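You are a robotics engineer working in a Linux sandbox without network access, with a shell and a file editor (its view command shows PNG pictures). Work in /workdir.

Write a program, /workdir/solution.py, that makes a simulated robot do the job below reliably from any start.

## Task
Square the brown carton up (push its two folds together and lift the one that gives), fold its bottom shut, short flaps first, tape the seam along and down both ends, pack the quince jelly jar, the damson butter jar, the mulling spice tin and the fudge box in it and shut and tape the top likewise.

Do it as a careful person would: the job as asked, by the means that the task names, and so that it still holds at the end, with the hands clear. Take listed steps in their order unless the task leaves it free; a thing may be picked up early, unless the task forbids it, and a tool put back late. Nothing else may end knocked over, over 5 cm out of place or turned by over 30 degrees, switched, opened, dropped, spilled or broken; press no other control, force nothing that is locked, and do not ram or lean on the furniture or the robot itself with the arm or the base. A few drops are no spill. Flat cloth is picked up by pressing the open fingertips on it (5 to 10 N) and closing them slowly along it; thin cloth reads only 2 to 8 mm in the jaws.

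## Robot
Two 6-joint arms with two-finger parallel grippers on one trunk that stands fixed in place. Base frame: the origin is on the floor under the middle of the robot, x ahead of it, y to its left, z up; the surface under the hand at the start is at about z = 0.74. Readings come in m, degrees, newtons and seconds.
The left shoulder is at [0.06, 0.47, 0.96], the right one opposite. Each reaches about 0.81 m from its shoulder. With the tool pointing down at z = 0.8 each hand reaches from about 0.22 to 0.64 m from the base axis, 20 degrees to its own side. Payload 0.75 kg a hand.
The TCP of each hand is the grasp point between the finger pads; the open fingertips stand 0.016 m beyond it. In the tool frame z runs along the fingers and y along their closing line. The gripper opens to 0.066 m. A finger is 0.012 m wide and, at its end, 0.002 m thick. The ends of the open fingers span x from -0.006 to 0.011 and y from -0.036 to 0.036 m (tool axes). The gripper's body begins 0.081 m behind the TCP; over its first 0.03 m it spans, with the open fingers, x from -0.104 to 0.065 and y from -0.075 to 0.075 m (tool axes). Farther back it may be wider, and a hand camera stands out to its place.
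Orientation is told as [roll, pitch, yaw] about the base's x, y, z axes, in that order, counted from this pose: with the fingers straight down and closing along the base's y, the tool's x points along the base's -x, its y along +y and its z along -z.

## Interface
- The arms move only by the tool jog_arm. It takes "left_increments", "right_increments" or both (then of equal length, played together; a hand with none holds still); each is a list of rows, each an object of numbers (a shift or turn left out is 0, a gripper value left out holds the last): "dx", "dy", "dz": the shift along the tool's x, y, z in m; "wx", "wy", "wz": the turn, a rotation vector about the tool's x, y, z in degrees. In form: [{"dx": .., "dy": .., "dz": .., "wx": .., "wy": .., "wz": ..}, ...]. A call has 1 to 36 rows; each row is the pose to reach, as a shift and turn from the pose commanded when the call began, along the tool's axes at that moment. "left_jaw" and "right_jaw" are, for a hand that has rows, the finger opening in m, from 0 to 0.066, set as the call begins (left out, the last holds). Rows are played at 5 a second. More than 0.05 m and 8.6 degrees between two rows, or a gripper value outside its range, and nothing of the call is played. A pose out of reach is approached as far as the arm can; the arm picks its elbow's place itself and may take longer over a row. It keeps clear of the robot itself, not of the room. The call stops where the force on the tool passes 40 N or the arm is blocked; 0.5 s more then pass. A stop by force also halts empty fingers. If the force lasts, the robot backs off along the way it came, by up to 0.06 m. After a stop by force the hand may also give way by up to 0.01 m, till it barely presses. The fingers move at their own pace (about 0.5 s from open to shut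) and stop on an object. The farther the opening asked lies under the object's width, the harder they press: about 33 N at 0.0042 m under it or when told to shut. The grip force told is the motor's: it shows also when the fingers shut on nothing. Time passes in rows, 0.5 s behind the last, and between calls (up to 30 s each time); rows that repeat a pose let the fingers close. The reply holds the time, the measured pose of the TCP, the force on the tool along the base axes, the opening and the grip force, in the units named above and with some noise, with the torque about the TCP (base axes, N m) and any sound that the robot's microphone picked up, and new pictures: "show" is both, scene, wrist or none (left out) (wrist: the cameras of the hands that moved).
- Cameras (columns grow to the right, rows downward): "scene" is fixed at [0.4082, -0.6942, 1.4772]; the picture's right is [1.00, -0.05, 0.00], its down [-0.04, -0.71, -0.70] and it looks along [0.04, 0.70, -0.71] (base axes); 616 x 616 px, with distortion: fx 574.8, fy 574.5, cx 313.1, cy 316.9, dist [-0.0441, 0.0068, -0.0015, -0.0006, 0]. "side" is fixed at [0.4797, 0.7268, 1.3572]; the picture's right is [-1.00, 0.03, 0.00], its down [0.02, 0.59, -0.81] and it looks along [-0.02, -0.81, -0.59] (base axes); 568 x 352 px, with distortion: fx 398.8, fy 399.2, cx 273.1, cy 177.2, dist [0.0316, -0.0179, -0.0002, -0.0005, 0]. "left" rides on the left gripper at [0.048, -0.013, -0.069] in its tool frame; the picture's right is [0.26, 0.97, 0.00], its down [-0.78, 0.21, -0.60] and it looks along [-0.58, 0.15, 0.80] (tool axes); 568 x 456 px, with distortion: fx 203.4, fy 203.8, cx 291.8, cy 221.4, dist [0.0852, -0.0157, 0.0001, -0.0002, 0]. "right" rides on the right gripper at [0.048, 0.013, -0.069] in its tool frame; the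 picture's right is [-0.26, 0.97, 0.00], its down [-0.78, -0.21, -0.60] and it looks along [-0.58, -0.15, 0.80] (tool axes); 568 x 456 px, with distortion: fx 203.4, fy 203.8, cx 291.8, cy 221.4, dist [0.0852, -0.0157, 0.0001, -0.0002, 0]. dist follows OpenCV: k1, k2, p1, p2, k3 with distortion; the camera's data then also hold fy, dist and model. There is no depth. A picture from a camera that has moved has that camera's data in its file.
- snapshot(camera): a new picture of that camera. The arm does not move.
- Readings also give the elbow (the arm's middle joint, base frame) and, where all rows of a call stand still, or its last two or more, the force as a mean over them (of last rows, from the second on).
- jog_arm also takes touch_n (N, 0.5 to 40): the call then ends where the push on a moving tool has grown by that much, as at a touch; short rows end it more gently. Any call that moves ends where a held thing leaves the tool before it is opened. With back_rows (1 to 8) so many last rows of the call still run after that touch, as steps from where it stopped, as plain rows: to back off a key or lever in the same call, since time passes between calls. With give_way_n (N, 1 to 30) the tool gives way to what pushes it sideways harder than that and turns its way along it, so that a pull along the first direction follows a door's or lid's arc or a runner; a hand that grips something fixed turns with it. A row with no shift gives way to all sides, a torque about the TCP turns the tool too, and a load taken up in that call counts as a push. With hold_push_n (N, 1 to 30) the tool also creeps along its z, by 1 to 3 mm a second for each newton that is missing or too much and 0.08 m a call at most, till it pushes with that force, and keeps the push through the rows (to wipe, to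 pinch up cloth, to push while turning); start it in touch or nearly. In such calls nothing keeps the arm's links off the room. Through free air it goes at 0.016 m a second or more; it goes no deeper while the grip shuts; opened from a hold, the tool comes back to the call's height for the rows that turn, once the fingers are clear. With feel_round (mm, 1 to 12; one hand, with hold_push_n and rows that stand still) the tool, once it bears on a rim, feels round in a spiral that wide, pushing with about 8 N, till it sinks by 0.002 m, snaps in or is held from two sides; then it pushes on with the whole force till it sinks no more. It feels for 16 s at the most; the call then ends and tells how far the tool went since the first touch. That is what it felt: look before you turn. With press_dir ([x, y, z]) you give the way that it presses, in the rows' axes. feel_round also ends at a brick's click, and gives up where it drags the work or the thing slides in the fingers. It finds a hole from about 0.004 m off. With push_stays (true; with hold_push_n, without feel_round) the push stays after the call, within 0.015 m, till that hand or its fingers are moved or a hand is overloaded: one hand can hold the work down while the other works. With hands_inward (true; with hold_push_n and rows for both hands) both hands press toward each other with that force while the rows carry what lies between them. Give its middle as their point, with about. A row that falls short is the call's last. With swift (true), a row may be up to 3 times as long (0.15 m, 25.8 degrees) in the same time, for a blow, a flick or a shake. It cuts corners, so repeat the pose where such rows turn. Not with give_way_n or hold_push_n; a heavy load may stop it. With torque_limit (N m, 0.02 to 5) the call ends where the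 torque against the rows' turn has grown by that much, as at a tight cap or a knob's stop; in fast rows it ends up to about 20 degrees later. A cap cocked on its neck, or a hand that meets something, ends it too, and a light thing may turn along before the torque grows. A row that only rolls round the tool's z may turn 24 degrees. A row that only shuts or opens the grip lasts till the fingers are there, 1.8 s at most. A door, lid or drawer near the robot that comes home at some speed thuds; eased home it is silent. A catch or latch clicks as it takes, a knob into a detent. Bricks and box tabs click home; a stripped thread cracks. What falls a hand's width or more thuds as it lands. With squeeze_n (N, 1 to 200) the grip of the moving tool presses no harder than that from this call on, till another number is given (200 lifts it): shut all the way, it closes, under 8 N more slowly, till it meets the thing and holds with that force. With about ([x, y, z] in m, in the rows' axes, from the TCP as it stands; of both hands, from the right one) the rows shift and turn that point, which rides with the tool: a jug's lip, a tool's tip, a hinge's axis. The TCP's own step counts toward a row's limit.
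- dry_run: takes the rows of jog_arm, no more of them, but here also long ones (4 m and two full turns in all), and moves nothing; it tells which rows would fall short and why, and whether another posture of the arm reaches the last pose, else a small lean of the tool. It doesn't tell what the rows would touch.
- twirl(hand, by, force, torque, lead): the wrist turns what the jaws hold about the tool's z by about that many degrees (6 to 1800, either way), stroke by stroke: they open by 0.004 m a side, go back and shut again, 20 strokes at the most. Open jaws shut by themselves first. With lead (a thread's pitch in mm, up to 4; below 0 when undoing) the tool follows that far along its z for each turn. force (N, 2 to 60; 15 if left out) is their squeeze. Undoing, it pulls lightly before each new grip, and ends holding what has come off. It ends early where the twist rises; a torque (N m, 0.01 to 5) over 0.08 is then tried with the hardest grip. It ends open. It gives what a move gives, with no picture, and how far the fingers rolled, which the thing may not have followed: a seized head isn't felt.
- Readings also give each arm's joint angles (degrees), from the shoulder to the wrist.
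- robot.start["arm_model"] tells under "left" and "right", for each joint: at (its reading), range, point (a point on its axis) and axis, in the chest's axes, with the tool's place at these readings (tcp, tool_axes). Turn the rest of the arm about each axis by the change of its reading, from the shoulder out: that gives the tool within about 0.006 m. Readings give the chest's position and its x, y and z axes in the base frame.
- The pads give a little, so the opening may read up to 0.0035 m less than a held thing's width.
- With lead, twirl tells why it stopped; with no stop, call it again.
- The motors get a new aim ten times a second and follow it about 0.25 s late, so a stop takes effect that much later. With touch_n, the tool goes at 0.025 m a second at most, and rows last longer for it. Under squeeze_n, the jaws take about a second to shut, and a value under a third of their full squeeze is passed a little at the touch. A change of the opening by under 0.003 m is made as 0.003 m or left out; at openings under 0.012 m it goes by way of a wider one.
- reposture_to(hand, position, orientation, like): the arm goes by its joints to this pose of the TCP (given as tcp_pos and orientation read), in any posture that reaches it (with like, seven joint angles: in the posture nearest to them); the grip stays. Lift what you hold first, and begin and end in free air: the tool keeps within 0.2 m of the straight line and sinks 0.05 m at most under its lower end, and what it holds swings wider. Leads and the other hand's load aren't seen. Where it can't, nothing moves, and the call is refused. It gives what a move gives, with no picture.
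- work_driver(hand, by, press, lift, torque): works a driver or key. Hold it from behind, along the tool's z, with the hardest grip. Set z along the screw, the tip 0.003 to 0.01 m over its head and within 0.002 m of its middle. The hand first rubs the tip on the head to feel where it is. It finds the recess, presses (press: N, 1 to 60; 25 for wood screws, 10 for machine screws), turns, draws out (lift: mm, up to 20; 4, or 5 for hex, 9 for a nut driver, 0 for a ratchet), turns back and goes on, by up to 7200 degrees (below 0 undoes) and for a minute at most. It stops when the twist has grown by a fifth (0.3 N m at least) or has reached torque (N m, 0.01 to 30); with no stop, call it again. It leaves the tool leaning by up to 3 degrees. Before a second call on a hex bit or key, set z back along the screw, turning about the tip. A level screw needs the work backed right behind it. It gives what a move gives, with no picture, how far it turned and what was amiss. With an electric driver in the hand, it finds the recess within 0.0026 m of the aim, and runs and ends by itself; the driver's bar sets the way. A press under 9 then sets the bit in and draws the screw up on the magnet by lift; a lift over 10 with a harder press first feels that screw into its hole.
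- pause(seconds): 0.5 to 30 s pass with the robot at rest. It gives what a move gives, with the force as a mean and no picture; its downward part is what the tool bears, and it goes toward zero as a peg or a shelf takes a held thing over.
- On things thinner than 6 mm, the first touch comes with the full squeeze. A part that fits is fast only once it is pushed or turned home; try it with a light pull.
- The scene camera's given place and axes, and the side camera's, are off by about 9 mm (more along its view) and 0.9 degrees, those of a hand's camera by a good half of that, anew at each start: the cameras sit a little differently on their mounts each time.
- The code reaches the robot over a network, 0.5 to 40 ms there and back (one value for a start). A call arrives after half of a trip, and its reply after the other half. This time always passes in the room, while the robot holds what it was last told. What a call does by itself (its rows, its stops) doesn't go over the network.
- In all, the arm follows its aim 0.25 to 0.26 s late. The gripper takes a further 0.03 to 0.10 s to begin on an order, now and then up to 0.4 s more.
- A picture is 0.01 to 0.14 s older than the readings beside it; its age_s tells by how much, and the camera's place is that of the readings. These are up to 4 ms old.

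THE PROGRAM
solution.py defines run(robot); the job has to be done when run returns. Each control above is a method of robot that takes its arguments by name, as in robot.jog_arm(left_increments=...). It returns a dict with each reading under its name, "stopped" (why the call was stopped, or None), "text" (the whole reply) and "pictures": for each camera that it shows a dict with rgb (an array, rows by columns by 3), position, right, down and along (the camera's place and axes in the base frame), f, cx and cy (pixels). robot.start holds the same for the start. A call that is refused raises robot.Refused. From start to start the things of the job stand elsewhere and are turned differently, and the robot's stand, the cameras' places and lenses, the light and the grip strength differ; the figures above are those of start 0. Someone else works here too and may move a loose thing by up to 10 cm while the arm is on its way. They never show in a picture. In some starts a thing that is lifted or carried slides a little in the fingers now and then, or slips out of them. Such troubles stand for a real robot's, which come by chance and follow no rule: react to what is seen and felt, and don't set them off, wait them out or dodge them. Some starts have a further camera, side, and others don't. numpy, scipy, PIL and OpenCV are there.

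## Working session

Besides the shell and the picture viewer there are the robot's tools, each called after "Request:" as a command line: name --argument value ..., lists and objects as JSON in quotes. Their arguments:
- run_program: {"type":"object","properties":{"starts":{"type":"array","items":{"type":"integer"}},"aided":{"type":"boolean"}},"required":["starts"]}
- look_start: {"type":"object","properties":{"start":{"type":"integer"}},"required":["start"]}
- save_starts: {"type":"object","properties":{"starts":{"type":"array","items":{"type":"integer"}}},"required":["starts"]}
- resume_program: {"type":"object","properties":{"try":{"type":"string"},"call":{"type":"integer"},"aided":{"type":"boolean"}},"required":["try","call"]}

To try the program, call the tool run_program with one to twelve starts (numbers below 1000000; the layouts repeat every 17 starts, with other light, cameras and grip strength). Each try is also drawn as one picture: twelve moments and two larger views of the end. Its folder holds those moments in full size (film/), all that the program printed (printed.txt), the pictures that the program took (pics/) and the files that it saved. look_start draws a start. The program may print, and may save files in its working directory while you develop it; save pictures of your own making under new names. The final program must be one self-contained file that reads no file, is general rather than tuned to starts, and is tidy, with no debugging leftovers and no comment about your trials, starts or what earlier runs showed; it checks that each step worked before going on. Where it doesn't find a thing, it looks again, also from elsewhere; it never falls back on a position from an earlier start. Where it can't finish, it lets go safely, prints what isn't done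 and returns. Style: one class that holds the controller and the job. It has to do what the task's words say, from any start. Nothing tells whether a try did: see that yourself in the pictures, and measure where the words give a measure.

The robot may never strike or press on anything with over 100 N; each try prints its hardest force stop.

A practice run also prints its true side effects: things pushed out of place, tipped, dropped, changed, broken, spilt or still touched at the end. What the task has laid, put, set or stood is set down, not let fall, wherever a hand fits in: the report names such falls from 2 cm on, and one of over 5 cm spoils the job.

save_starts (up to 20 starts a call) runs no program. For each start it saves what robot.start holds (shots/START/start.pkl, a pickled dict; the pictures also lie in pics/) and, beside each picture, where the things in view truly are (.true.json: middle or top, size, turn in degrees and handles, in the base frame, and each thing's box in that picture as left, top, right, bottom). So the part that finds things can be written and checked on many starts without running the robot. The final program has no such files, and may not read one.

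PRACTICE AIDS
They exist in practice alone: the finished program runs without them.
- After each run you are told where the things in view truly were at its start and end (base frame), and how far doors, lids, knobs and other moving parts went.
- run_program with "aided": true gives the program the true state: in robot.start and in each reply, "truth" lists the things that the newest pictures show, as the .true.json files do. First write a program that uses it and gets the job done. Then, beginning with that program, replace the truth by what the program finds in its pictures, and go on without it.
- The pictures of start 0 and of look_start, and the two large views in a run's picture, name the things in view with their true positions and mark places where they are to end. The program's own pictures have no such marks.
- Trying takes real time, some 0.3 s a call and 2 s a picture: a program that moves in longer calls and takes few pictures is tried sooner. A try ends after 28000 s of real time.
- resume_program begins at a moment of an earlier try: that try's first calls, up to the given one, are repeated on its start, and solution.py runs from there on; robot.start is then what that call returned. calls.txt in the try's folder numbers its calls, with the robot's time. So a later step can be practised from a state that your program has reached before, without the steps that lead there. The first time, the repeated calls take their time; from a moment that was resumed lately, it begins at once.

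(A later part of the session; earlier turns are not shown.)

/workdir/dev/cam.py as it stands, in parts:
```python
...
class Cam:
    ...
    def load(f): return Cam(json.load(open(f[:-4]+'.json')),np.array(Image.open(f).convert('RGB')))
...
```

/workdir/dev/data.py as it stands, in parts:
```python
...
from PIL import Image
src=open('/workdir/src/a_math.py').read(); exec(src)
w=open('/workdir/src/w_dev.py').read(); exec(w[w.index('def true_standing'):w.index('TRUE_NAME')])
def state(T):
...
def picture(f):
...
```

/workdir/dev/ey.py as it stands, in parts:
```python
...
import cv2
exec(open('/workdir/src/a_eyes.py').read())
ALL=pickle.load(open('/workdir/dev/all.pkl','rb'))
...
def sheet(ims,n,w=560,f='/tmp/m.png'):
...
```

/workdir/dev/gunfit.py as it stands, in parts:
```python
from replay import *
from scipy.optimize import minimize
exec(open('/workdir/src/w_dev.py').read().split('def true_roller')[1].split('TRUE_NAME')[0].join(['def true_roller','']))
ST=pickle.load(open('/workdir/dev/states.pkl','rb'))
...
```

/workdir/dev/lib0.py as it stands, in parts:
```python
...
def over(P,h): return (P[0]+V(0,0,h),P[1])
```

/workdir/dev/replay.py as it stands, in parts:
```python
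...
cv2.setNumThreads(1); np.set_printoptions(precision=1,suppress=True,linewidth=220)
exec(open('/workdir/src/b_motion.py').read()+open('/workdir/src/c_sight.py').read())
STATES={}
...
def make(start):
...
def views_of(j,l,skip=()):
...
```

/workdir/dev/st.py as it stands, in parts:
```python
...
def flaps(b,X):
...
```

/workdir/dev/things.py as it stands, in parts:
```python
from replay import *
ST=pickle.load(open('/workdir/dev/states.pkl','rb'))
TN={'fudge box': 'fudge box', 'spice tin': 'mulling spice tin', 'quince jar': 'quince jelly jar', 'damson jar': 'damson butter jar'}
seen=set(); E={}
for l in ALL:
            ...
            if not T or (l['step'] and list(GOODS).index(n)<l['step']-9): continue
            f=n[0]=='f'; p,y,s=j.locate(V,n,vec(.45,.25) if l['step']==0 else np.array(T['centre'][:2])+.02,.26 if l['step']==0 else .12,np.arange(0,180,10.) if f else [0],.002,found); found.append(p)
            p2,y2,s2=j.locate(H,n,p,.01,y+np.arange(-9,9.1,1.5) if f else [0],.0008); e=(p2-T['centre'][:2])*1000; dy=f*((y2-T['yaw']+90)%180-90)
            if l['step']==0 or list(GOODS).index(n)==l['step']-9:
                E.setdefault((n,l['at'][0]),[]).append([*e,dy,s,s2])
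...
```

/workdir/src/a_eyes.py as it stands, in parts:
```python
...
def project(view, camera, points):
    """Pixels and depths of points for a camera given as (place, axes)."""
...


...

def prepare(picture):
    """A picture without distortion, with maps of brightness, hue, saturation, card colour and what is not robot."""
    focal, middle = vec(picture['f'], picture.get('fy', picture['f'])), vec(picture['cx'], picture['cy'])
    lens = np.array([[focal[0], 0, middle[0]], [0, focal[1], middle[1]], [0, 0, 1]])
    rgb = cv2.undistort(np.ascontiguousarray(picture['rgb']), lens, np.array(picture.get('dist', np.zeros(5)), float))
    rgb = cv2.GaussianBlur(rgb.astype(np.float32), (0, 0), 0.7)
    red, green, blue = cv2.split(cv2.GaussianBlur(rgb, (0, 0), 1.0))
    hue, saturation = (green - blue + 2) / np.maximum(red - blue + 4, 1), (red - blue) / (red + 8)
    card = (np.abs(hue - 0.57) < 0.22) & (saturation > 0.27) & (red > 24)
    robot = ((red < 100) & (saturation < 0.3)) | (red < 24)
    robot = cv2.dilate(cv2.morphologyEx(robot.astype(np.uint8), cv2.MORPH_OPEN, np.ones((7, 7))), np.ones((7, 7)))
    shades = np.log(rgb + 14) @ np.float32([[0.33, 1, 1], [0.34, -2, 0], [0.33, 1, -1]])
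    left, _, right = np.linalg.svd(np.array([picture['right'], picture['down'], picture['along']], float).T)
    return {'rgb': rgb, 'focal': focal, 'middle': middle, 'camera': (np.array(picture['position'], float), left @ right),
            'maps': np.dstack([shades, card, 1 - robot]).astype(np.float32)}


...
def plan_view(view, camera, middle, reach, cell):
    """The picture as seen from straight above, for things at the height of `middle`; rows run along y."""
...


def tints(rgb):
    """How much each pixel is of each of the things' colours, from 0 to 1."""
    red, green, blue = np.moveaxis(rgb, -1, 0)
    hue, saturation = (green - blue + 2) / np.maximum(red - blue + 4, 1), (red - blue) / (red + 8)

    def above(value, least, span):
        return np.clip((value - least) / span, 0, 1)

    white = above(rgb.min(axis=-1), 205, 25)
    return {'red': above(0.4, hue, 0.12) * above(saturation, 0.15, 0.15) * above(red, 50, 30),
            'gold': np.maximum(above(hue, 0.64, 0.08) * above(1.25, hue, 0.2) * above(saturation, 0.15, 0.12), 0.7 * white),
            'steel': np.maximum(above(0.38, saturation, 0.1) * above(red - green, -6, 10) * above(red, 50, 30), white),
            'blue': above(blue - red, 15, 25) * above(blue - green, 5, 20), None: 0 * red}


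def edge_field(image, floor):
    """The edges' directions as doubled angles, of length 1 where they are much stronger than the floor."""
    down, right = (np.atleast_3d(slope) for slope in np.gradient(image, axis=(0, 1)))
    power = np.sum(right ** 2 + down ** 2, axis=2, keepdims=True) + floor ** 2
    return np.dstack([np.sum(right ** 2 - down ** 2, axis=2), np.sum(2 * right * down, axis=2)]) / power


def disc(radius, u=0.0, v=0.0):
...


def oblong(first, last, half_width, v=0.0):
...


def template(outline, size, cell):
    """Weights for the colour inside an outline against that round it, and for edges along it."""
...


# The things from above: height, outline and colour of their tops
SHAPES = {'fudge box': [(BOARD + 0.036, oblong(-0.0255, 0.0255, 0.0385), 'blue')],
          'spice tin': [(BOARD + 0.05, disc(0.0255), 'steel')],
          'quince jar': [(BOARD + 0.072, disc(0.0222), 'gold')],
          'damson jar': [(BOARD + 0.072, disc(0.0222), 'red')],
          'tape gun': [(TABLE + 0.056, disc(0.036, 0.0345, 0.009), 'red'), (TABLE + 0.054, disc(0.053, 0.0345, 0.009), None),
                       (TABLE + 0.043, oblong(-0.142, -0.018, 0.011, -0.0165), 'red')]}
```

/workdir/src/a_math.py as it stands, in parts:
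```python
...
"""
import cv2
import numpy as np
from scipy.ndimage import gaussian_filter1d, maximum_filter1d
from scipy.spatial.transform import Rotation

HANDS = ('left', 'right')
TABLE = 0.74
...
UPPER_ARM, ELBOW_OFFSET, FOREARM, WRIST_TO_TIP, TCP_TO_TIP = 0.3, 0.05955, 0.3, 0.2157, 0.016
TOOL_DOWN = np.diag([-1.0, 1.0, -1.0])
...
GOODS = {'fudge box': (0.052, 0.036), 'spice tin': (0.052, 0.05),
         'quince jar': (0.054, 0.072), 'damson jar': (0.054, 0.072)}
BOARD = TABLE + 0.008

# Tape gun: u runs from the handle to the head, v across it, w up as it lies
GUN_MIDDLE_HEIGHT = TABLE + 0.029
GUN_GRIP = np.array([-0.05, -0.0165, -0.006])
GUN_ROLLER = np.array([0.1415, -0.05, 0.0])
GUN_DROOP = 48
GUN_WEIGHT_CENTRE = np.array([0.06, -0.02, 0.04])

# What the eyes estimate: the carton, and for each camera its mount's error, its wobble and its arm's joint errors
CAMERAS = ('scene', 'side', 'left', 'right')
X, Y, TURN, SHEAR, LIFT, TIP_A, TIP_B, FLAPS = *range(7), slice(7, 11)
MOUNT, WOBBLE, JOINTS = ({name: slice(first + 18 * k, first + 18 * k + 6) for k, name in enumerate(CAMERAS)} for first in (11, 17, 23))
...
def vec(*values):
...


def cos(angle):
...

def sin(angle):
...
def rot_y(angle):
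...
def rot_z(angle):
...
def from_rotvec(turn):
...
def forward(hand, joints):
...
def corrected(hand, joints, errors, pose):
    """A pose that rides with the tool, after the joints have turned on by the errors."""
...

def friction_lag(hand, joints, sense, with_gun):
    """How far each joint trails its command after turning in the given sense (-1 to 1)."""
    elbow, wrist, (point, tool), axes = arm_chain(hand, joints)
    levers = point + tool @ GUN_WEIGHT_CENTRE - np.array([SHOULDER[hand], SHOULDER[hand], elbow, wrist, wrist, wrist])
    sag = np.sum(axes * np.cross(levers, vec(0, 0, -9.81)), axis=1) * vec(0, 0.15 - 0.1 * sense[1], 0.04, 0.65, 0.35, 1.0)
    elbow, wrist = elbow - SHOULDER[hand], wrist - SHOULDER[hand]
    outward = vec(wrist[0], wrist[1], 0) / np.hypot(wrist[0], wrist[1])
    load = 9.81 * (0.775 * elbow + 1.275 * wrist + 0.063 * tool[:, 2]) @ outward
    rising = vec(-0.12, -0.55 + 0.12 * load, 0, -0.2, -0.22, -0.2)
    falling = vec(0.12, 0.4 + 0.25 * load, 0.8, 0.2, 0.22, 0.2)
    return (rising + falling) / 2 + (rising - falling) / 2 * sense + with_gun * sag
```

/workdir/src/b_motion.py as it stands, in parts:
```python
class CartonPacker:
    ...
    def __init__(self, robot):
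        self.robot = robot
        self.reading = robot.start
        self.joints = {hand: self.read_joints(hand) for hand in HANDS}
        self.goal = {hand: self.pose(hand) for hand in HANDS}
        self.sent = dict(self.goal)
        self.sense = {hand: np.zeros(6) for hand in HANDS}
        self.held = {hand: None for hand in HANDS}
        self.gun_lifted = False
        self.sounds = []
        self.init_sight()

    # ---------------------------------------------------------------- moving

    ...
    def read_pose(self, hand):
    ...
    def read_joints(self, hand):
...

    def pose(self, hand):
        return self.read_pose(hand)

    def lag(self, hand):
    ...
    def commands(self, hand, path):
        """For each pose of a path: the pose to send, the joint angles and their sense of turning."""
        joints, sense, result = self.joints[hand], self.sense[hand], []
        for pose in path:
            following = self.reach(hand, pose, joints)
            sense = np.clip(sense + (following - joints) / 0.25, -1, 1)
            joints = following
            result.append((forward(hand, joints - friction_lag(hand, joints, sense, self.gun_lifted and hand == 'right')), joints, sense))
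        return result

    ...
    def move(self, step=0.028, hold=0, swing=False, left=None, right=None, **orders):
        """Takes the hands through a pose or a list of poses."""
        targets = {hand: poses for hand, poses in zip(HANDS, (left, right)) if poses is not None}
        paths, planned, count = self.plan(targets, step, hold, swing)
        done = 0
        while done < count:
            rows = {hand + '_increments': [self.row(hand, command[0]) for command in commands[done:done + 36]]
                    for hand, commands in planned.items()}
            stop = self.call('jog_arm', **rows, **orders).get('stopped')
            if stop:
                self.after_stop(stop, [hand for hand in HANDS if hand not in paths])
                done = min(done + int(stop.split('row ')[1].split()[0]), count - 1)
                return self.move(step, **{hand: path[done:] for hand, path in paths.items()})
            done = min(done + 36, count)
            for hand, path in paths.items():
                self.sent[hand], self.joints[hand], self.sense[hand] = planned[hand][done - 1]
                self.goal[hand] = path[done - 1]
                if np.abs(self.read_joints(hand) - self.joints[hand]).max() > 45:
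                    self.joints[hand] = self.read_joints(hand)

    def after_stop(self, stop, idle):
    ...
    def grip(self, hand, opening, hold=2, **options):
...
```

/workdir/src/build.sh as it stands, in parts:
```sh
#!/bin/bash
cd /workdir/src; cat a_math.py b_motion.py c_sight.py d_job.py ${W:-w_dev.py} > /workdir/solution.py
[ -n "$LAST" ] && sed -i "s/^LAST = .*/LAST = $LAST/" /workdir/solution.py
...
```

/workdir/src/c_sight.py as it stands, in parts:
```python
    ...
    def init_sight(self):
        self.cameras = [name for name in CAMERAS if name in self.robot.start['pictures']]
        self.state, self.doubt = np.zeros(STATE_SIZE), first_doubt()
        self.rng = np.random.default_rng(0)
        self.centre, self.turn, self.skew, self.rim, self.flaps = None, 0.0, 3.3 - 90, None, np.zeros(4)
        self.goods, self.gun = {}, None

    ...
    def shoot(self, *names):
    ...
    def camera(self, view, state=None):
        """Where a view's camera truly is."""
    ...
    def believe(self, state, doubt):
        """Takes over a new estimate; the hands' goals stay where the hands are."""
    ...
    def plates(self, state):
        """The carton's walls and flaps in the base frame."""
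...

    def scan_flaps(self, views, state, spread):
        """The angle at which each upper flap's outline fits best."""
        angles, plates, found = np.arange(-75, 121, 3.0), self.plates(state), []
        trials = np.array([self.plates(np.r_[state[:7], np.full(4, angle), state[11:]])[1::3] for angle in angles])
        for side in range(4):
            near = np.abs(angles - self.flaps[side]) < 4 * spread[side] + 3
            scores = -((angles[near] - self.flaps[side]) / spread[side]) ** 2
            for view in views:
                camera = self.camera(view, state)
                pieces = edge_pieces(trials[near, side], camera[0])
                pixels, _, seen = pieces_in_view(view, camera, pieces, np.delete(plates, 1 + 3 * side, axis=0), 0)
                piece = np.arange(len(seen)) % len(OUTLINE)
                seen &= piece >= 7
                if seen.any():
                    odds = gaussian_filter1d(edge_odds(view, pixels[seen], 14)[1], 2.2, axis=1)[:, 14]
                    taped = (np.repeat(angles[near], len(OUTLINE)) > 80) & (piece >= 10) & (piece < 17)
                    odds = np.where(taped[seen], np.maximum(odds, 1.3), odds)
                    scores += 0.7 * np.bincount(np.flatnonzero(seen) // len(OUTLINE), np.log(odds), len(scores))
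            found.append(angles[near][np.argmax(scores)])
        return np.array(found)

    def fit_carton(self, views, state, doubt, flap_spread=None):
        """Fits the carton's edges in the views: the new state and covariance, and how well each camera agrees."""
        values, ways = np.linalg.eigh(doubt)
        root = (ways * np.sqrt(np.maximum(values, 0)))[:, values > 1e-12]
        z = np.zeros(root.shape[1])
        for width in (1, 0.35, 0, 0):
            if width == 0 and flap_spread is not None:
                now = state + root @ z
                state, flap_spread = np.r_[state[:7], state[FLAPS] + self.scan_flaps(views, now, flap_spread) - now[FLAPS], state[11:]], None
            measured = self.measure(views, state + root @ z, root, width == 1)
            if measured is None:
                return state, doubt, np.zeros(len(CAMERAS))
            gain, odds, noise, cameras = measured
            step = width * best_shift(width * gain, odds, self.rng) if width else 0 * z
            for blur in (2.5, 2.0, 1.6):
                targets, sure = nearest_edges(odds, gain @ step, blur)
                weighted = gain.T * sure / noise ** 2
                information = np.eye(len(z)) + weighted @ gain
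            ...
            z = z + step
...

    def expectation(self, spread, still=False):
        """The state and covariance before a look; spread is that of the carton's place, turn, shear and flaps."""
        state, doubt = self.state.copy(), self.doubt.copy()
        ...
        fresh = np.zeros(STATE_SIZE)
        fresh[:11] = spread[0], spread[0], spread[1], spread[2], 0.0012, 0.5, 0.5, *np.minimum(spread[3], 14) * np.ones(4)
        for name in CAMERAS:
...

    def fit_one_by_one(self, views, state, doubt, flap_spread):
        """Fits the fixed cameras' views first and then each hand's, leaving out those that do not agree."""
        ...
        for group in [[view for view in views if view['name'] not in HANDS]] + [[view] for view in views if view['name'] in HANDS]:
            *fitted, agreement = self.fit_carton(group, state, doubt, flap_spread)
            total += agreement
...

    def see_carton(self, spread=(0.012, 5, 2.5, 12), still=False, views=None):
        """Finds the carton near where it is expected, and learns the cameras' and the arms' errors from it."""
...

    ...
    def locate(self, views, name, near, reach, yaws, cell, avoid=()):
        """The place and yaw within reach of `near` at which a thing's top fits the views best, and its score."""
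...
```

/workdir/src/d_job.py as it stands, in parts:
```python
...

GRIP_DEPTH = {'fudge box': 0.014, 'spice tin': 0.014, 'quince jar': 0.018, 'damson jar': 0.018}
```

View /tmp/m.png

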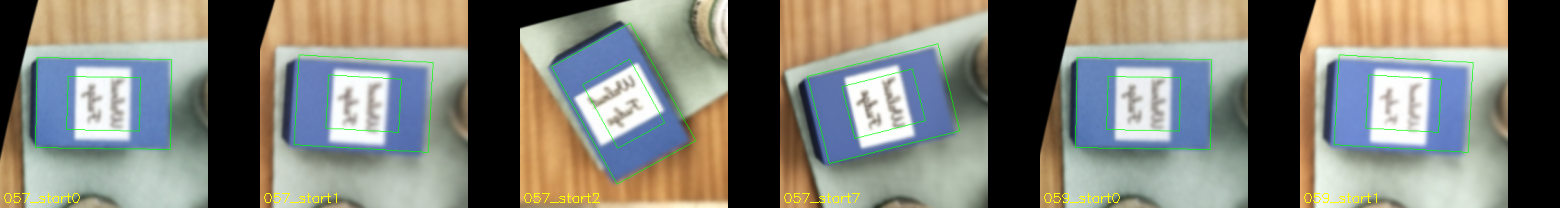

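```bash
cd /workdir/src; cp -r /workdir/src /workdir/src_v59; python3 - <<'E'
import re
def sub(f,a,b,n=1):
    s=open(f).read(); assert s.count(a)>=1,(f,a); assert n==0 or s.count(a)==n,(f,a,s.count(a)); open(f,'w').write(s.replace(a,b))
# ---- math
sub('a_math.py',"from scipy.spatial","from scipy.optimize import minimize\nfrom scipy.spatial")
sub('a_math.py',"""BOARD = TABLE + 0.008
""","""GRIP_DEPTH = {'fudge box': 0.014, 'spice tin': 0.014, 'quince jar': 0.018, 'damson jar': 0.018}
BOARD = TABLE + 0.008
""")
sub('d_job.py',"""

GRIP_DEPTH = {'fudge box': 0.014, 'spice tin': 0.014, 'quince jar': 0.018, 'damson jar': 0.018}
""","")
sub('a_math.py',"""GUN_DROOP = 48
""","""GUN_DROOP = 48
GUN_SEAT = np.array([0.006, 0.001, 0.0035, 0, 0, 0])
""")
sub('a_math.py',"def friction_lag(",'''def gun_in_hand(seat):
    """The gun's middle and axes in the tool's, when it sits shifted and turned by `seat` from the aimed grip."""
    axes = (rot_y(-GUN_DROOP) @ TOOL_DOWN @ rot_z(180)).T @ from_rotvec(seat[3:])
    return vec(0, 0, -TCP_TO_TIP) + axes @ (seat[:3] - GUN_GRIP), axes


def friction_lag(''')
# ---- motion
sub('b_motion.py',"""        self.joints = {hand: self.read_joints(hand) for hand in HANDS}
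""","""        self.init_sight()
        self.joints = {hand: self.read_joints(hand) for hand in HANDS}
""")
sub('b_motion.py',"""        self.sounds = []
        self.init_sight()
""","""        self.sounds = []
""")
sub('b_motion.py',"""    def pose(self, hand):
        return self.read_pose(hand)
""",'''    def true_joints(self, hand):
        return self.read_joints(hand) + self.state[JOINTS[hand]]

    def pose(self, hand):
        """The pose as read, put right by what the cameras have told of the joints' errors."""
        return corrected(hand, self.read_joints(hand), self.state[JOINTS[hand]], self.read_pose(hand))
''')
sub('b_motion.py',"""            result.append((forward(hand, joints - friction_lag(hand, joints, sense, self.gun_lifted and hand == 'right')), joints, sense))
""","""            errors = self.state[JOINTS[hand]] + friction_lag(hand, joints, sense, self.gun_lifted and hand == 'right')
            result.append((forward(hand, joints - errors), joints, sense))
""")
sub('b_motion.py',"""                if np.abs(self.read_joints(hand) - self.joints[hand]).max() > 45:
                    self.joints[hand] = self.read_joints(hand)""","""                if np.abs(self.true_joints(hand) - self.joints[hand]).max() > 45:
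                    self.joints[hand] = self.true_joints(hand)""")
sub('b_motion.py',"""            self.joints[hand] = self.read_joints(hand)
        culprit""","""            self.joints[hand] = self.true_joints(hand)
        culprit""")
# ---- eyes
sub('a_eyes.py',"""above(blue - green, 5, 20), None: 0 * red}""","""above(blue - green, 5, 20),
            'white': above(rgb.min(axis=-1) / (rgb.max(axis=-1) + 8), 0.65, 0.15) * above(red, 90, 50), None: 0 * red}""")
sub('a_eyes.py',"""oblong(-0.0255, 0.0255, 0.0385), 'blue')],""","""oblong(-0.0255, 0.0255, 0.0385), 'blue'),
                        (BOARD + 0.036, oblong(-0.021, 0.021, 0.0155), 'white')],""")
open('a_eyes.py','a').write('''
# The gun's red parts as the hand's own camera sees them: the hub's face and the head end of the handle
GUN_RED_PARTS = [np.c_[disc(0.036, 0.0345, 0.009), np.full(36, 0.027)],
                 np.array([(u, -0.0165 + side * (0.011 - bevel), w) for u, bevel in ((-0.085, 0), (-0.021, 0), (-0.018, 0.003))
                           for side in (-1, 1) for w in (0.014 - bevel, -0.02)])]
''')
E
cd ../dev; sed -i 's/for n in (.fudge box.,.damson jar.,.quince jar.,.spice tin.):/for n in ("damson jar","fudge box","quince jar","spice tin"):/' things.py
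python3 - <<'E'
s=open('/workdir/dev/things.py').read()
s=s.replace("found.append(p)\n","found.append(p)\n            if l['step']==0: FP.setdefault(n,[]).append(j.locate(V,n,vec(.45,.25),.26,np.arange(0,180,10.) if f else [0],.002,[np.array(T['centre'][:2])+d for d in ((0,0),(.02,0),(-.02,0),(0,.02),(0,-.02))])[2])\n").replace("seen=set();","FP={}; seen=set();")
s+="for k,v in FP.items(): print(k,np.array(v))\nfor k,v in E.items():\n    if k[1]=='survey': print(k,np.array(v)[:,3])\n"
open('/workdir/dev/things.py','w').write(s)
import glob,pickle
S={}
for f in glob.glob('/tmp/st_*.pkl'): S.update(pickle.load(open(f,'rb')))
pickle.dump(S,open('/workdir/dev/states.pkl','wb'))
E
time python3 things.py
```

```text
057_start0 1 survey  qui [-2. -1.] 1.00 [-8.4 -0.2] 0 1.18 | 4.0
057_start1 1 survey  qui [-106.  -29.] 0.63 [-106.8  -28.2] 0 0.75 | spi [ 80. -14.] 0.87 [ 76.8 -15.6] -0 0.93 | 4.0
057_start1 14 take_gun [2. 3.] 3.0 0.85 | [ 8.5 -0.1] 0.0 1.02 1.7
057_start1 19 put_gun_back [ 1. -0.] 2.0 0.88 | [ 8.2 -1.1] 0.5 0.97 2.7
057_start1 36 pick  qui [-92. -44.] 0.72 [-89.6 -44.8] 0 0.71 | 0.1
057_start10 1 survey  fud [5. 1.] 0.70 [ 9.  -0.6] -0 0.22 | 3.3
057_start12 2 survey [ 4. -3.] -3.0 1.08 | [ 6.7 -4. ] 1.5 1.32 2.8
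057_start14 1 survey  fud [ 208. -225.] 0.88 [ 213.6 -225. ] -16 0.98 | qui [9. 3.] 1.13 [8.2 3. ] 0 1.39 | spi [9. 3.] 1.39 [7.4 3.8] -0 1.54 | 3.9
057_start4 2 survey [-7. -5.] 1.0 1.17 | [-6.2 -3.3] 1.0 1.42 1.4
057_start5 2 survey [ 8. -3.] 3.0 0.96 | [ 6.8 -4.4] 1.5 1.26 1.4
057_start6 1 survey  dam [-2. -7.] 1.68 [-9.2  1. ] -0 0.00 | 2.0
058_start10 1 survey  fud [5. 1.] 0.68 [9.8 0.2] -0 0.22 | 2.0
058_start12 2 survey [ 7. -3.] -3.0 1.08 | [ 6.7 -4. ] 1.5 1.31 1.3
058_start13 1 survey  spi [-179.   84.] 1.06 [-176.6   76. ] -0 0.07 | 2.0
058_start14 1 survey  fud [ 208. -221.] 0.77 [ 213.6 -222.6] -17 0.97 | qui [7. 3.] 1.19 [7.  3.8] 0 1.46 | spi [7. 3.] 1.42 [7.  4.6] -0 1.56 | 2.0
058_start14 2 survey [ 6. -0.] -2.0 1.07 | [ 8.1 -0.1] 1.0 1.37 1.3
058_start3 1 survey  fud [6. 0.] 0.98 [10.8  0.8] 1 0.86 | 1.9
058_start3 2 survey [-1. -4.] 1.0 1.19 | [ 0.1 -9.1] -0.5 1.40 1.4
058_start5 2 survey [ 8. -3.] 3.0 0.98 | [ 6.8 -4.4] 1.5 1.25 1.3
058_start8 1 survey  qui [ 0. -6.] 0.89 [ 8. -2.] 0 1.47 | 1.9
058_start9 1 survey  fud [  6. -80.] 0.62 [  7.6 -76.8] -72 0.63 | spi [-223.  150.] 0.72 [-232.6  140.4] -0 0.00 | 1.9
059_start0 1 survey  qui [-2. -1.] 0.99 [-8.4 -0.2] 0 1.14 | 1.9
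059_start1 1 survey  qui [-106.  -29.] 0.61 [-107.6  -28.2] 0 0.69 | spi [ 80. -14.] 0.87 [ 77.6 -15.6] -0 0.97 | 3.8
059_start1 13 take_gun [-1.  3.] 3.0 0.85 | [7.6 0.3] 0.0 1.01 1.5
059_start1 18 put_gun_back [0. 3.] 2.0 0.86 | [ 8.5 -0.2] 0.5 0.99 1.4
059_start1 34 pick  qui [  0. -86.] 0.49 [ -1.6 -86.8] 0 0.73 | 0.1
059_start1 35 pick  qui [-90. -44.] 0.50 [-89.2 -44.8] 0 0.49 | 0.1
('damson jar', 'survey') 26 med [0.4  0.5  0.   1.69 1.95] sd [4.28 2.23 0.  ] min score [0.9 0. ]
('fudge box', 'survey') 26 med [ 1.6   0.8  -0.25  0.98  0.97] sd [56.51 61.02 14.31] min score [0.62 0.05]
('quince jar', 'survey') 26 med [-1.6  -0.2   0.    1.05  1.24] sd [28.93  8.18  0.  ] min score [0.49 0.69]
('spice tin', 'survey') 26 med [0.1  1.7  0.   1.18 1.43] sd [60.47 30.56  0.  ] min score [0.72 0.  ]
('gun', 'survey') 26 med [ 0.94 -3.21  1.    1.13  1.42] sd [3.94 2.42 0.88] min score [0.96 1.24]
('gun', 'take_gun') 7 med [ 0.64 -0.07  0.5   0.85  1.03] sd [3.89 1.66 0.42] min score [0.79 1.01]
('gun', 'put_gun_back') 7 med [-0.23 -1.14  0.    0.86  1.01] sd [4.57 1.4  0.35] min score [0.76 0.96]
('fudge box', 'pick') 14 med [-2.8   1.2   0.    1.11  1.12] sd [1.5  1.11 1.61] min score [0.75 0.66]
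('spice tin', 'pick') 14 med [-1.2   1.    0.    1.21  1.78] sd [1.46 1.71 0.  ] min score [1.15 1.56]
('quince jar', 'pick') 14 med [-2.   -0.2   0.    1.24  1.71] sd [30.74 26.13  0.  ] min score [0.49 0.49]
('damson jar', 'pick') 14 med [-1.8   0.6   0.    1.59  2.01] sd [0.88 1.64 0.  ] min score [1.45 1.79]
damson jar [0.61 0.58 0.47 0.8  0.74 0.79 0.64 0.76 0.77 0.88 0.69 0.75 0.44 0.8  0.73 0.68 0.85 0.6  0.36 0.98 0.8  0.86 0.53 0.81 0.6  0.56]
fudge box [0.55 0.63 0.52 0.59 0.45 0.88 0.47 0.6  0.59 0.54 0.62 0.56 0.52 0.59 0.45 0.58 0.77 0.49 0.54 0.6  0.59 0.55 0.69 0.62 0.55 0.64]
quince jar [0.74 1.04 0.78 0.78 1.04 1.09 0.93 1.03 1.13 1.08 0.93 0.85 0.79 0.76 1.03 1.03 1.11 0.94 0.52 1.17 1.13 1.07 1.13 0.9  0.73 1.03]
spice tin [0.68 0.87 0.83 1.   0.89 1.29 0.81 0.81 0.83 0.78 0.82 0.79 0.82 0.99 0.9  1.06 1.19 0.8  0.71 0.85 0.83 0.81 0.96 0.82 0.68 0.87]
('damson jar', 'survey') [1.42 1.78 1.48 1.53 1.71 1.85 1.66 1.76 1.88 1.83 1.68 1.47 1.48 1.5  1.7  1.21 1.88 1.67 0.9  1.73 1.89 1.81 1.94 1.66 1.4  1.75]
('fudge box', 'survey') [0.99 0.9  0.7  1.26 0.99 0.88 0.94 1.26 1.45 1.47 1.44 0.65 0.68 1.24 0.97 0.95 0.77 0.92 1.06 0.98 1.45 1.49 0.85 0.62 0.98 0.89]
('quince jar', 'survey') [1.   0.63 0.71 1.48 1.02 1.13 0.72 1.12 1.23 1.09 1.4  0.72 0.69 1.47 1.02 1.23 1.19 0.7  0.49 1.25 1.26 1.07 0.89 1.24 0.99 0.61]
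('spice tin', 'survey') [1.1  0.87 1.12 1.42 1.04 1.39 1.27 1.24 1.23 1.31 1.1  1.12 1.09 1.38 1.05 1.06 1.42 1.3  0.8  1.5  1.25 1.35 1.23 0.72 1.09 0.87]
('gun', 'survey') [1.25 1.17 1.02 1.03 1.08 1.08 1.32 1.13 1.17 0.96 1.23 1.03 1.06 1.03 1.08 1.21 1.07 1.31 1.07 1.19 1.18 0.98 1.2  1.14 1.25 1.17]
real	2m48.337s
user	2m9.322s
sys	0m0.720s
```

```bash
cd /workdir/dev; cat > gv.py <<'E'
from replay import *
ST=pickle.load(open('/workdir/dev/states.pkl','rb')); ims=[]
want=[tuple(a.split(':')) for a in sys.argv[1:]]
for r,i in want:
    l=[l for l in ALL if l['run']==r and l['i']==int(i)][0]
    j=make(l['start']); j.state=ST[l['run'],l['i']]; c=np.mean([t['centre'][:2] for n,t in l['T'].items() if n.split()[-1] in('jar','tin','box') and 'handles' not in t and abs(t['centre'][2]-.78)<.03],0)
    for v in views_of(j,l):
        ims.append((np.uint8(plan_view(v,j.camera(v),vec(*c,BOARD+.06),.15,.001)[0]),f"{r[4:]} {i} {v['name']}"))
sheet(ims,6,260)
E
python3 gv.py 057_start1:1 059_start1:34 059_start1:35 058_start14:1 058_start9:1 058_start13:1 058_start10:1 057_start6:1 057_start2:1
```

```text
(no output)
```

View /tmp/m.png

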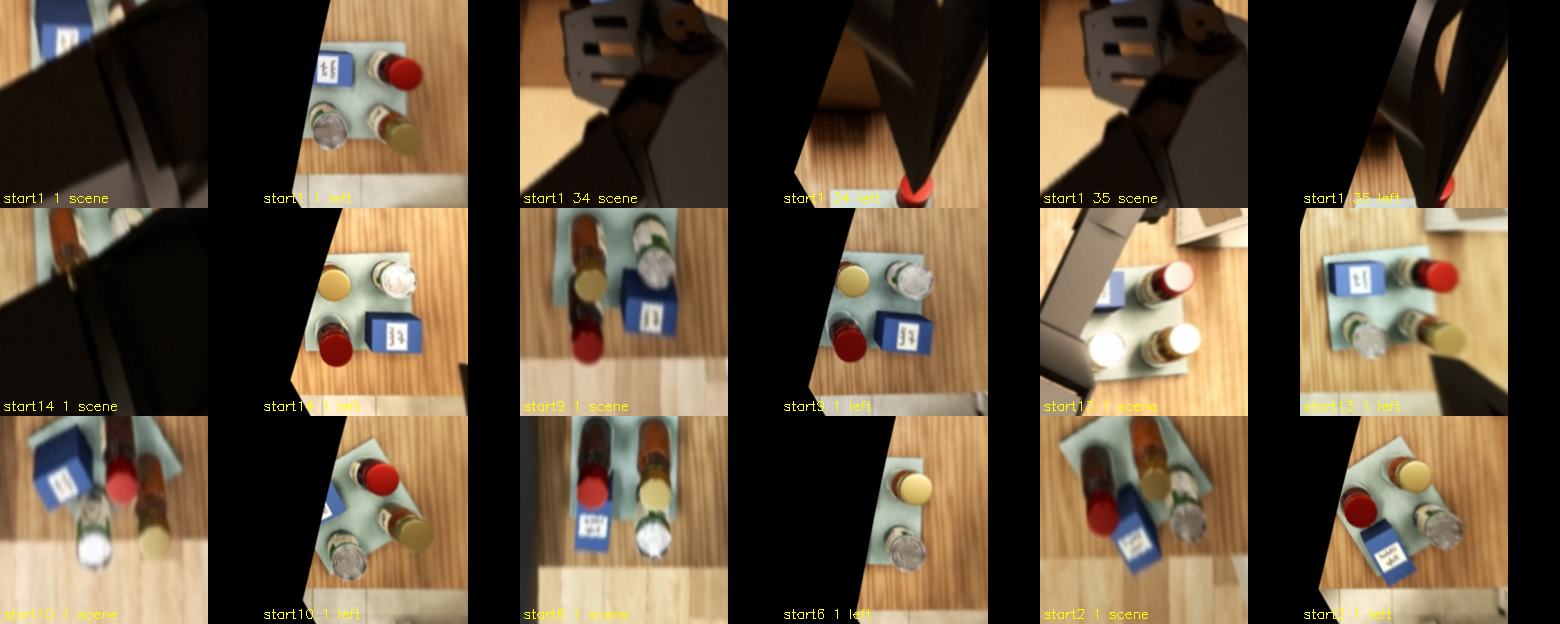

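```bash
cd /workdir/dev; cat > col.py <<'E'
from replay import *
ST=pickle.load(open('/workdir/dev/states.pkl','rb')); seen=set(); np.set_printoptions(precision=2)
for l in ALL:
    if l['tag']!='goods' or (l['run'],l['i']) not in ST or l['step'] not in (0,11) or (l['start'],l['step']) in seen or 'quince jelly jar' not in l['T']: continue
    seen.add((l['start'],l['step'])); j=make(l['start']); j.state=ST[l['run'],l['i']]; o=f"{l['start']:2} {l['step']:2}"
    for v in views_of(j,l):
        if v['name']!='left': continue
        def hs(rgb): r,g,b=np.moveaxis(rgb,-1,0); return np.stack([(g-b+2)/np.maximum(r-b+4,1),(r-b)/(r+8),r],-1).reshape(-1,3)
        A=hs(v['rgb']); W=np.median(A[(np.abs(A[:,0]-.55)<.25)&(A[:,1]>.15)&(A[:,2]>90)],0); o+=f' wood{W}'
        for n,h in(('quince jelly jar',.072),('mulling spice tin',.05)):
            if n in l['T']: o+=f" {n[:3]}{np.median(hs(plan_view(v,j.camera(v),vec(*l['T'][n]['centre'][:2],BOARD+h),.012,.002)[0]),0)}"
    print(o)
E
python3 col.py
```

```text
 0  0 wood[  0.61   0.37 204.64] qui[  0.7    0.54 151.85] mul[  0.67   0.1  172.13]
 0 11 wood[  0.6    0.38 179.37] qui[  1.01   0.03 245.91] mul[0.5 0.  0. ]
 1  0 wood[  0.57   0.41 185.86] qui[  0.63   0.58 125.92] mul[  0.48   0.19 133.15]
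 1 11 wood[  0.55   0.4  196.71] qui[  0.92   0.12 254.55] mul[0.5 0.  0. ]
10  0 wood[  0.61   0.37 197.48] qui[  0.65   0.59 135.67] mul[  0.59   0.19 155.14]
11  0 wood[  0.57   0.39 200.03] qui[  0.72   0.5  227.65] mul[  0.53   0.24 151.35]
12  0 wood[  0.56   0.35 220.26] qui[  0.8    0.37 254.72] mul[  0.52   0.18 214.8 ]
14  0 wood[  0.59   0.4  229.87] qui[  0.66   0.57 210.47] mul[  0.65   0.08 250.29]
15  0 wood[  0.58   0.41 181.44] qui[  0.67   0.57 167.02] mul[  0.6    0.24 134.95]
 2  0 wood[  0.6    0.41 190.5 ] qui[  0.73   0.51 201.06] mul[  0.58   0.23 126.86]
 2 11 wood[  0.54   0.5  185.83] qui[  0.78   0.37 246.29] mul[0.45 0.29 7.18]
 4  0 wood[  0.62   0.36 225.77] qui[  0.67   0.56 167.73] mul[  0.58   0.16 184.61]
 5  0 wood[  0.55   0.41 223.41] qui[  0.61   0.6  159.16] mul[  0.5    0.2  177.36]
 6  0 wood[  0.56   0.39 199.91] qui[  0.73   0.43 235.9 ] mul[  0.54   0.2  143.32]
 7  0 wood[  0.57   0.34 205.44] qui[  0.63   0.58 148.49] mul[  0.54   0.16 160.64]
 7 11 wood[  0.56   0.3  168.58] qui[  0.68   0.53 180.98] mul[0.5 0.  0. ]
13  0 wood[  0.68   0.36 217.65] qui[  0.74   0.54 179.8 ] mul[  0.83   0.1  186.52]
16  0 wood[  0.57   0.38 229.06] qui[  0.69   0.54 224.44] mul[  0.5    0.19 217.58]
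 3  0 wood[  0.54   0.44 196.86] qui[  0.62   0.6  159.14] mul[  0.53   0.21 168.93]
 8  0 wood[  0.57   0.4  192.  ] qui[  0.73   0.52 154.57] mul[  0.66   0.08 150.87]
 9  0 wood[  0.56   0.42 177.81] qui[  0.75   0.48 187.8 ] mul[  0.61   0.06 187.45]
11 11 wood[  0.52   0.52 179.92] qui[  0.85   0.14 236.38] mul[ 0.44  0.44 10.97]
```

```bash
cd /workdir/src; python3 - <<'E'
def sub(f,a,b,n=1):
    s=open(f).read(); assert s.count(a)>=1,(f,a); assert n==0 or s.count(a)==n,(f,a,s.count(a)); open(f,'w').write(s.replace(a,b))
s=open('a_eyes.py').read()
a=s.index('def tints('); b=s.index('def edge_field')
s=s[:a]+'''def above(value, least, span):
    return np.clip((value - least) / span, 0, 1)


def tints(rgb, wood):
    """How much each pixel is of each of the things' colours, from 0 to 1, given the table's hue and saturation."""
    (red, green, blue), (hue, saturation) = np.moveaxis(rgb, -1, 0), warmth(rgb)
    yellower, deeper, glare = hue - wood[0], saturation - wood[1], above(rgb.min(axis=-1), 205, 25)
    return {'red': above(0.38, hue, 0.12) * above(saturation, 0.15, 0.15) * above(red, 25, 20),
            'gold': np.maximum(above(yellower + 0.6 * deeper, 0.05, 0.08) * above(yellower, -0.01, 0.04) * above(1.25, hue, 0.2)
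                               * above(saturation, 0.1, 0.12), 0.7 * glare),
            'steel': np.maximum(above(-deeper, 0.05, 0.08) * above(red - green, -6, 10) * above(red, 50, 30), glare),
            'blue': above(blue - red, 15, 25) * above(blue - green, 5, 20),
            'white': above(rgb.min(axis=-1) / (rgb.max(axis=-1) + 8), 0.65, 0.15) * above(red, 90, 50), None: 0 * red}


'''+s[b:]
s=s.replace('''def prepare(picture):''','''def warmth(rgb):
    """Hue (0 is red, 1 yellow) and saturation of warm colours."""
    red, green, blue = np.moveaxis(rgb, -1, 0)
    return (green - blue + 2) / np.maximum(red - blue + 4, 1), (red - blue) / (red + 8)


def prepare(picture):''')
s=s.replace('''    red, green, blue = cv2.split(cv2.GaussianBlur(rgb, (0, 0), 1.0))
    hue, saturation = (green - blue + 2) / np.maximum(red - blue + 4, 1), (red - blue) / (red + 8)
''','''    soft = cv2.GaussianBlur(rgb, (0, 0), 1.0)
    red, (hue, saturation) = soft[..., 0], warmth(soft)
    wood = (np.abs(hue - 0.55) < 0.25) & (saturation > 0.15) & (red > 90)
''')
s=s.replace('''            'maps': np.dstack([shades, card, 1 - robot]).astype(np.float32)}''','''            'maps': np.dstack([shades, card, 1 - robot]).astype(np.float32),
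            'wood': (np.median(hue[wood]), np.median(saturation[wood])) if wood.any() else (0.57, 0.4)}''')
s=s.replace('''# The gun's red parts''','''YAWS = {'fudge box': np.arange(0, 180, 12.0), 'tape gun': np.arange(-66, 67, 6.0)}

# The gun's red parts''')
open('a_eyes.py','w').write(s)
sub('a_math.py','import cv2\n','from itertools import product\n\nimport cv2\n')
sub('a_math.py','from scipy.spatial.transform','from scipy.spatial.distance import pdist\nfrom scipy.spatial.transform')

s=open('c_sight.py').read()
a=s.index('    def see_carton(')
s=s[:a]+'''    def expect(self, side, angle, doubt):
        self.flaps[side], self.flap_doubt[side] = angle, doubt

    def see_carton(self, shift=0.012, turn=5, shear=2.5, views=None, still=False, search=False):
        """Finds the carton near where it is expected, and learns the cameras' and the arms' errors from it."""
        views, fits = views or self.shoot(*CAMERAS), []
        ring = [0.07 * vec(cos(angle), sin(angle)) for angle in range(30, 360, 60)]
        trials = [(fit, widen, 0) for widen in (1, 2.5) for fit in (self.fit_carton, self.fit_one_by_one)]
        for fit, widen, offset in trials + [(self.fit_one_by_one, 2.5, offset) for offset in ring if search]:
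            state, doubt = self.expectation(widen * vec(shift, turn, shear), still and widen == 1)
            state[:2] += offset
            fits.append(fit(views, state, doubt))
            state, doubt, agreement = max(fits, key=lambda fitted: fitted[2].sum())
            enough = agreement.sum() > 70 and agreement.min() > -8 and (len(fits) > 1 or self.arms_known(views))
            if enough and not (search and self.rim is None):
                break
        self.agreement = agreement
        if agreement.sum() < 35:
            return False
        self.believe(state, doubt)
        self.centre, self.turn, self.skew, self.flaps = state[:2].copy(), state[TURN], state[SHEAR], state[FLAPS].copy()
        return True

    def arms_known(self, views):
        return all(np.trace(self.doubt[JOINTS[view['name']], JOINTS[view['name']]]) < 3 for view in views)

    def look_twice(self, see, name):
        """Where a thing is not seen, the hands that are clear of the work step up and back, and look again."""
        if see():
            return
        clear = {hand: goal for hand, goal in self.goal.items() if goal[0][2] > (self.rim or TABLE) + 0.05}
        if clear:
            self.move(**{hand: (point + vec(-0.02, 0, 0.04), axes) for hand, (point, axes) in clear.items()})
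        found = see()
        if clear:
            self.move(**clear)
        if not found:
            raise RuntimeError(f'the {name} is not to be seen')

    def find_carton(self, **spread):
        self.look_twice(lambda: self.see_carton(search=True, **spread), 'carton')

    def locate(self, views, name, near, reach, yaws, cell):
        """The few places within reach of `near` where a thing's top fits the views best, as (score, place, yaw)."""
        size = int(max(np.linalg.norm(outline, axis=1).max() for _, outline, _ in SHAPES[name]) / cell + 0.008 / cell)
        half, fields = round(reach / cell), []
        for height, _, colour in SHAPES[name]:
            total, weight = 0, 0.05
            for view in views:
                rgb, known = plan_view(view, self.camera(view), vec(*near, height), (half + size) * cell, cell)
                known = known[..., None] * (1 if view['name'] in HANDS else 0.3)
                edges = edge_field(np.log(cv2.GaussianBlur(rgb, (0, 0), 0.8) + 14), 0.04 * cell / 0.001)
                total, weight = total + np.dstack([tints(rgb, view['wood'])[colour], edges]) * known, weight + known
            fields.append(np.float32(total / weight))
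        scores = np.array([np.mean([cv2.matchTemplate(field, template(outline @ rot_z(yaw)[:2, :2].T, size, cell), cv2.TM_CCORR)
                                    for field, (_, outline, _) in zip(fields, SHAPES[name])], axis=0) for yaw in yaws])
        places, found = near + cell * np.mgrid[-half:half + 1, -half:half + 1].T, []
        for _ in range(5):
            best = np.unravel_index(np.argmax(scores), scores.shape)
            found.append((scores[best], places[best[1:]], yaws[best[0]]))
            scores[:, np.linalg.norm(places - places[best[1:]], axis=2) < 0.03] = 0
        return found

    def refine(self, views, name, place, yaw):
        """The best fit close to a place, in the hands' views alone."""
        yaws = yaw + np.arange(-7.5, 8, 1.5) if name in YAWS else [0.0]
        return self.locate([view for view in views if view['name'] in HANDS], name, place, 0.012, yaws, 0.001)[0]

    def see_goods(self, views, names, near, reach):
        """Finds the goods together, as each takes a place of its own; gives the scores."""
        def worth(choice):
            gaps = pdist(np.array([place for _, place, _ in choice]))
            stayed = [name in self.goods and np.linalg.norm(place - self.goods[name][0]) < 0.015
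                      for name, (_, place, _) in zip(names, choice)]
            return sum(score for score, _, _ in choice) + 0.25 * sum(stayed) - 9 * np.sum(gaps < 0.045) - 0.15 * np.sum(gaps > 0.17)

        best = max(product(*[self.locate(views, name, near, reach, YAWS.get(name, [0.0]), 0.002) for name in names]), key=worth)
        self.goods.update({name: (place, yaw) for name, (score, place, yaw) in zip(names, best) if score > 0.6})
        return {name: score for name, (score, _, _) in zip(names, best)}

    def see_good(self, name):
        """Finds the thing that the left hand is over."""
        views = self.shoot('left', 'scene', 'side')
        self.see_goods(views, list(self.goods), np.mean([place for place, _ in self.goods.values()], axis=0), 0.18)
        score, place, yaw = self.refine(views, name, *self.goods[name])
        if score > 0.6:
            self.goods[name] = place, yaw
        return score > 0.6

    def see_gun(self, near, reach):
        views = self.shoot('right', 'scene')
        score, place, yaw = self.refine(views, 'tape gun', *self.locate(views, 'tape gun', near, reach, YAWS['tape gun'], 0.003)[0][1:])
        if score > 0.7:
            self.gun = vec(*place, GUN_MIDDLE_HEIGHT), yaw
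        return score > 0.7

    def see_gun_in_hand(self):
        """Finds how the gun sits in the jaws, from its red parts in the hand's own picture."""
        view, spread = self.shoot('right')[0], vec(0.004, 0.001, 0.002, 1, 1.5, 1)
        rgb, camera, (point, axes) = view['rgb'][:230], self.camera(view), self.pose('right')
        red = tints(rgb, view['wood'])['red'] - 0.5 * above(rgb.max(axis=2), 25, 20)

        def cost(z):
            middle, gun = gun_in_hand(GUN_SEAT + z * spread)
            mask = np.zeros(red.shape, np.uint8)
            for part in GUN_RED_PARTS:
                pixels = project(view, camera, point + (middle + part @ gun.T) @ axes.T)[0]
                cv2.fillConvexPoly(mask, cv2.convexHull(np.int32(16 * pixels)), 1, cv2.LINE_8, 4)
            return np.sum(np.log(1 + z ** 2)) - np.sum(red[mask > 0]) / 60

        best = min((minimize(cost, np.zeros(6), method='Nelder-Mead', options={
            'initial_simplex': np.r_[np.zeros((1, 6)), size * np.eye(6)], 'maxfev': 600, 'xatol': 0.02, 'fatol': 0.05})
            for size in (2, -3)), key=lambda result: result.fun)
        self.gun_seat = GUN_SEAT + best.x * spread
        if best.fun > -25:
            raise RuntimeError('the tape gun is not seen in the jaws')
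'''
s=s.replace("self.goods, self.gun = {}, None","self.flap_doubt, self.agreement = np.ones(4), None\n        self.goods, self.gun, self.gun_seat, self.gun_drift = {}, None, GUN_SEAT, 0.0")
s=s.replace("def scan_flaps(self, views, state, spread):","def scan_flaps(self, views, state):").replace("angles, plates, found = np.arange(-75, 121, 3.0), self.plates(state), []","angles, plates, spread, found = np.arange(-75, 121, 3.0), self.plates(state), self.flap_doubt, []")
s=s.replace("def fit_carton(self, views, state, doubt, flap_spread=None):","def fit_carton(self, views, state, doubt):")
s=s.replace("""        for width in (1, 0.35, 0, 0):
            if width == 0 and flap_spread is not None:
                now = state + root @ z
                state, flap_spread = np.r_[state[:7], state[FLAPS] + self.scan_flaps(views, now, flap_spread) - now[FLAPS], state[11:]], None
""","""        for stage, width in enumerate((1, 0.35, 0, 0)):
            if stage == 2 and self.flap_doubt.max() > 4:
                now = state + root @ z
                state = np.r_[state[:7], state[FLAPS] + self.scan_flaps(views, now) - now[FLAPS], state[11:]]
""")
s=s.replace("spread is that of the carton's place, turn, shear and flaps.","spread is that of the carton's place, turn and shear.").replace("*np.minimum(spread[3], 14) * np.ones(4)","*np.minimum(self.flap_doubt, 14)")
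s=s.replace("def fit_one_by_one(self, views, state, doubt, flap_spread):","def fit_one_by_one(self, views, state, doubt):").replace("self.fit_carton(group, state, doubt, flap_spread)","self.fit_carton(group, state, doubt)")
open('c_sight.py','w').write(s)
E
cd ../dev; cat > things.py <<'E'
from replay import *
from multiprocessing import Pool
ST=pickle.load(open('/workdir/dev/states.pkl','rb'))
TN={'fudge box': 'fudge box', 'spice tin': 'mulling spice tin', 'quince jar': 'quince jelly jar', 'damson jar': 'damson butter jar'}
np.set_printoptions(precision=2)
def one(l):
    j=make(l['start']); j.state=ST[l['run'],l['i']]; V=views_of(j,l); t=time.time()
    names=list(GOODS)[max(0,l['step']-9):]; T={n:np.array(l['T'][TN[n]]['centre'][:2]) for n in names if TN[n] in l['T']}
    if l['step']: j.goods={n:(p+.004,0) for n,p in T.items()}; sc=j.see_goods(V,names,np.mean(list(T.values()),0),.18)
    else: sc=j.see_goods(V,names,vec(.45,.25),.26)
    o=f"{l['run']} {l['i']}"; bad=False
    for n in T:
        e=(j.goods[n][0]-T[n])*1000 if n in j.goods else vec(99,99)
        if np.abs(e).max()>11 or sc[n]<.7: bad=True; o+=f" {n[:3]} {e} {sc[n]:.2f}"
    r=None
    if l['step']:
        n=names[0]; s,p,y=j.refine(V,n,*j.goods[n]); r=(n,[*(p-T[n])*1000,(n[0]=='f')*((y-l['T'][TN[n]]['yaw']+90)%180-90),s])
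    if bad: print(o,round(time.time()-t,1))
    return r
seen=set(); J=[]
for l in ALL:
    key=(l['start'],l['at'][1]*(l['step']>0),l['step'])
    if l['tag']=='goods' and (l['run'],l['i']) in ST and key not in seen: seen.add(key); J.append(l)
with Pool(2) as p: R=[r for r in p.map(one,J,1) if r]
for n in GOODS: v=np.array([x for k,x in R if k==n]); print(n,len(v),np.median(v,0),v.std(0),v[:,3].min())
E
time python3 things.py
```

```text
057_start1 32 qui [-21.   -16.33] 0.60 0.3
057_start14 1 fud [12.  3.] 0.64 0.9
057_start2 31 qui [4. 4.] 0.38 dam [4. 4.] 0.36 0.2
057_start2 32 qui [4. 4.] 0.36 dam [4. 4.] 0.33 0.2
057_start7 1 fud [-2.  0.] 0.63 0.9
059_start1 31 qui [-19.   -16.33] 0.64 0.2
059_start1 35 dam [4. 4.] 0.44 0.1
fudge box 14 [-2.87  1.    0.    1.09] [1.15 1.18 1.15 0.3 ] 0.6377317309379578
spice tin 14 [-1.33  1.    0.    1.75] [1.67 1.53 0.   0.14] 1.3528016805648804
quince jar 14 [-2.    1.5   0.    1.79] [1.04 1.58 0.   0.07] 1.6934447288513184
damson jar 14 [-2.    1.    0.    1.93] [0.96 1.71 0.   0.1 ] 1.7531468868255615
real	0m22.427s
user	0m36.545s
sys	0m1.199s
```

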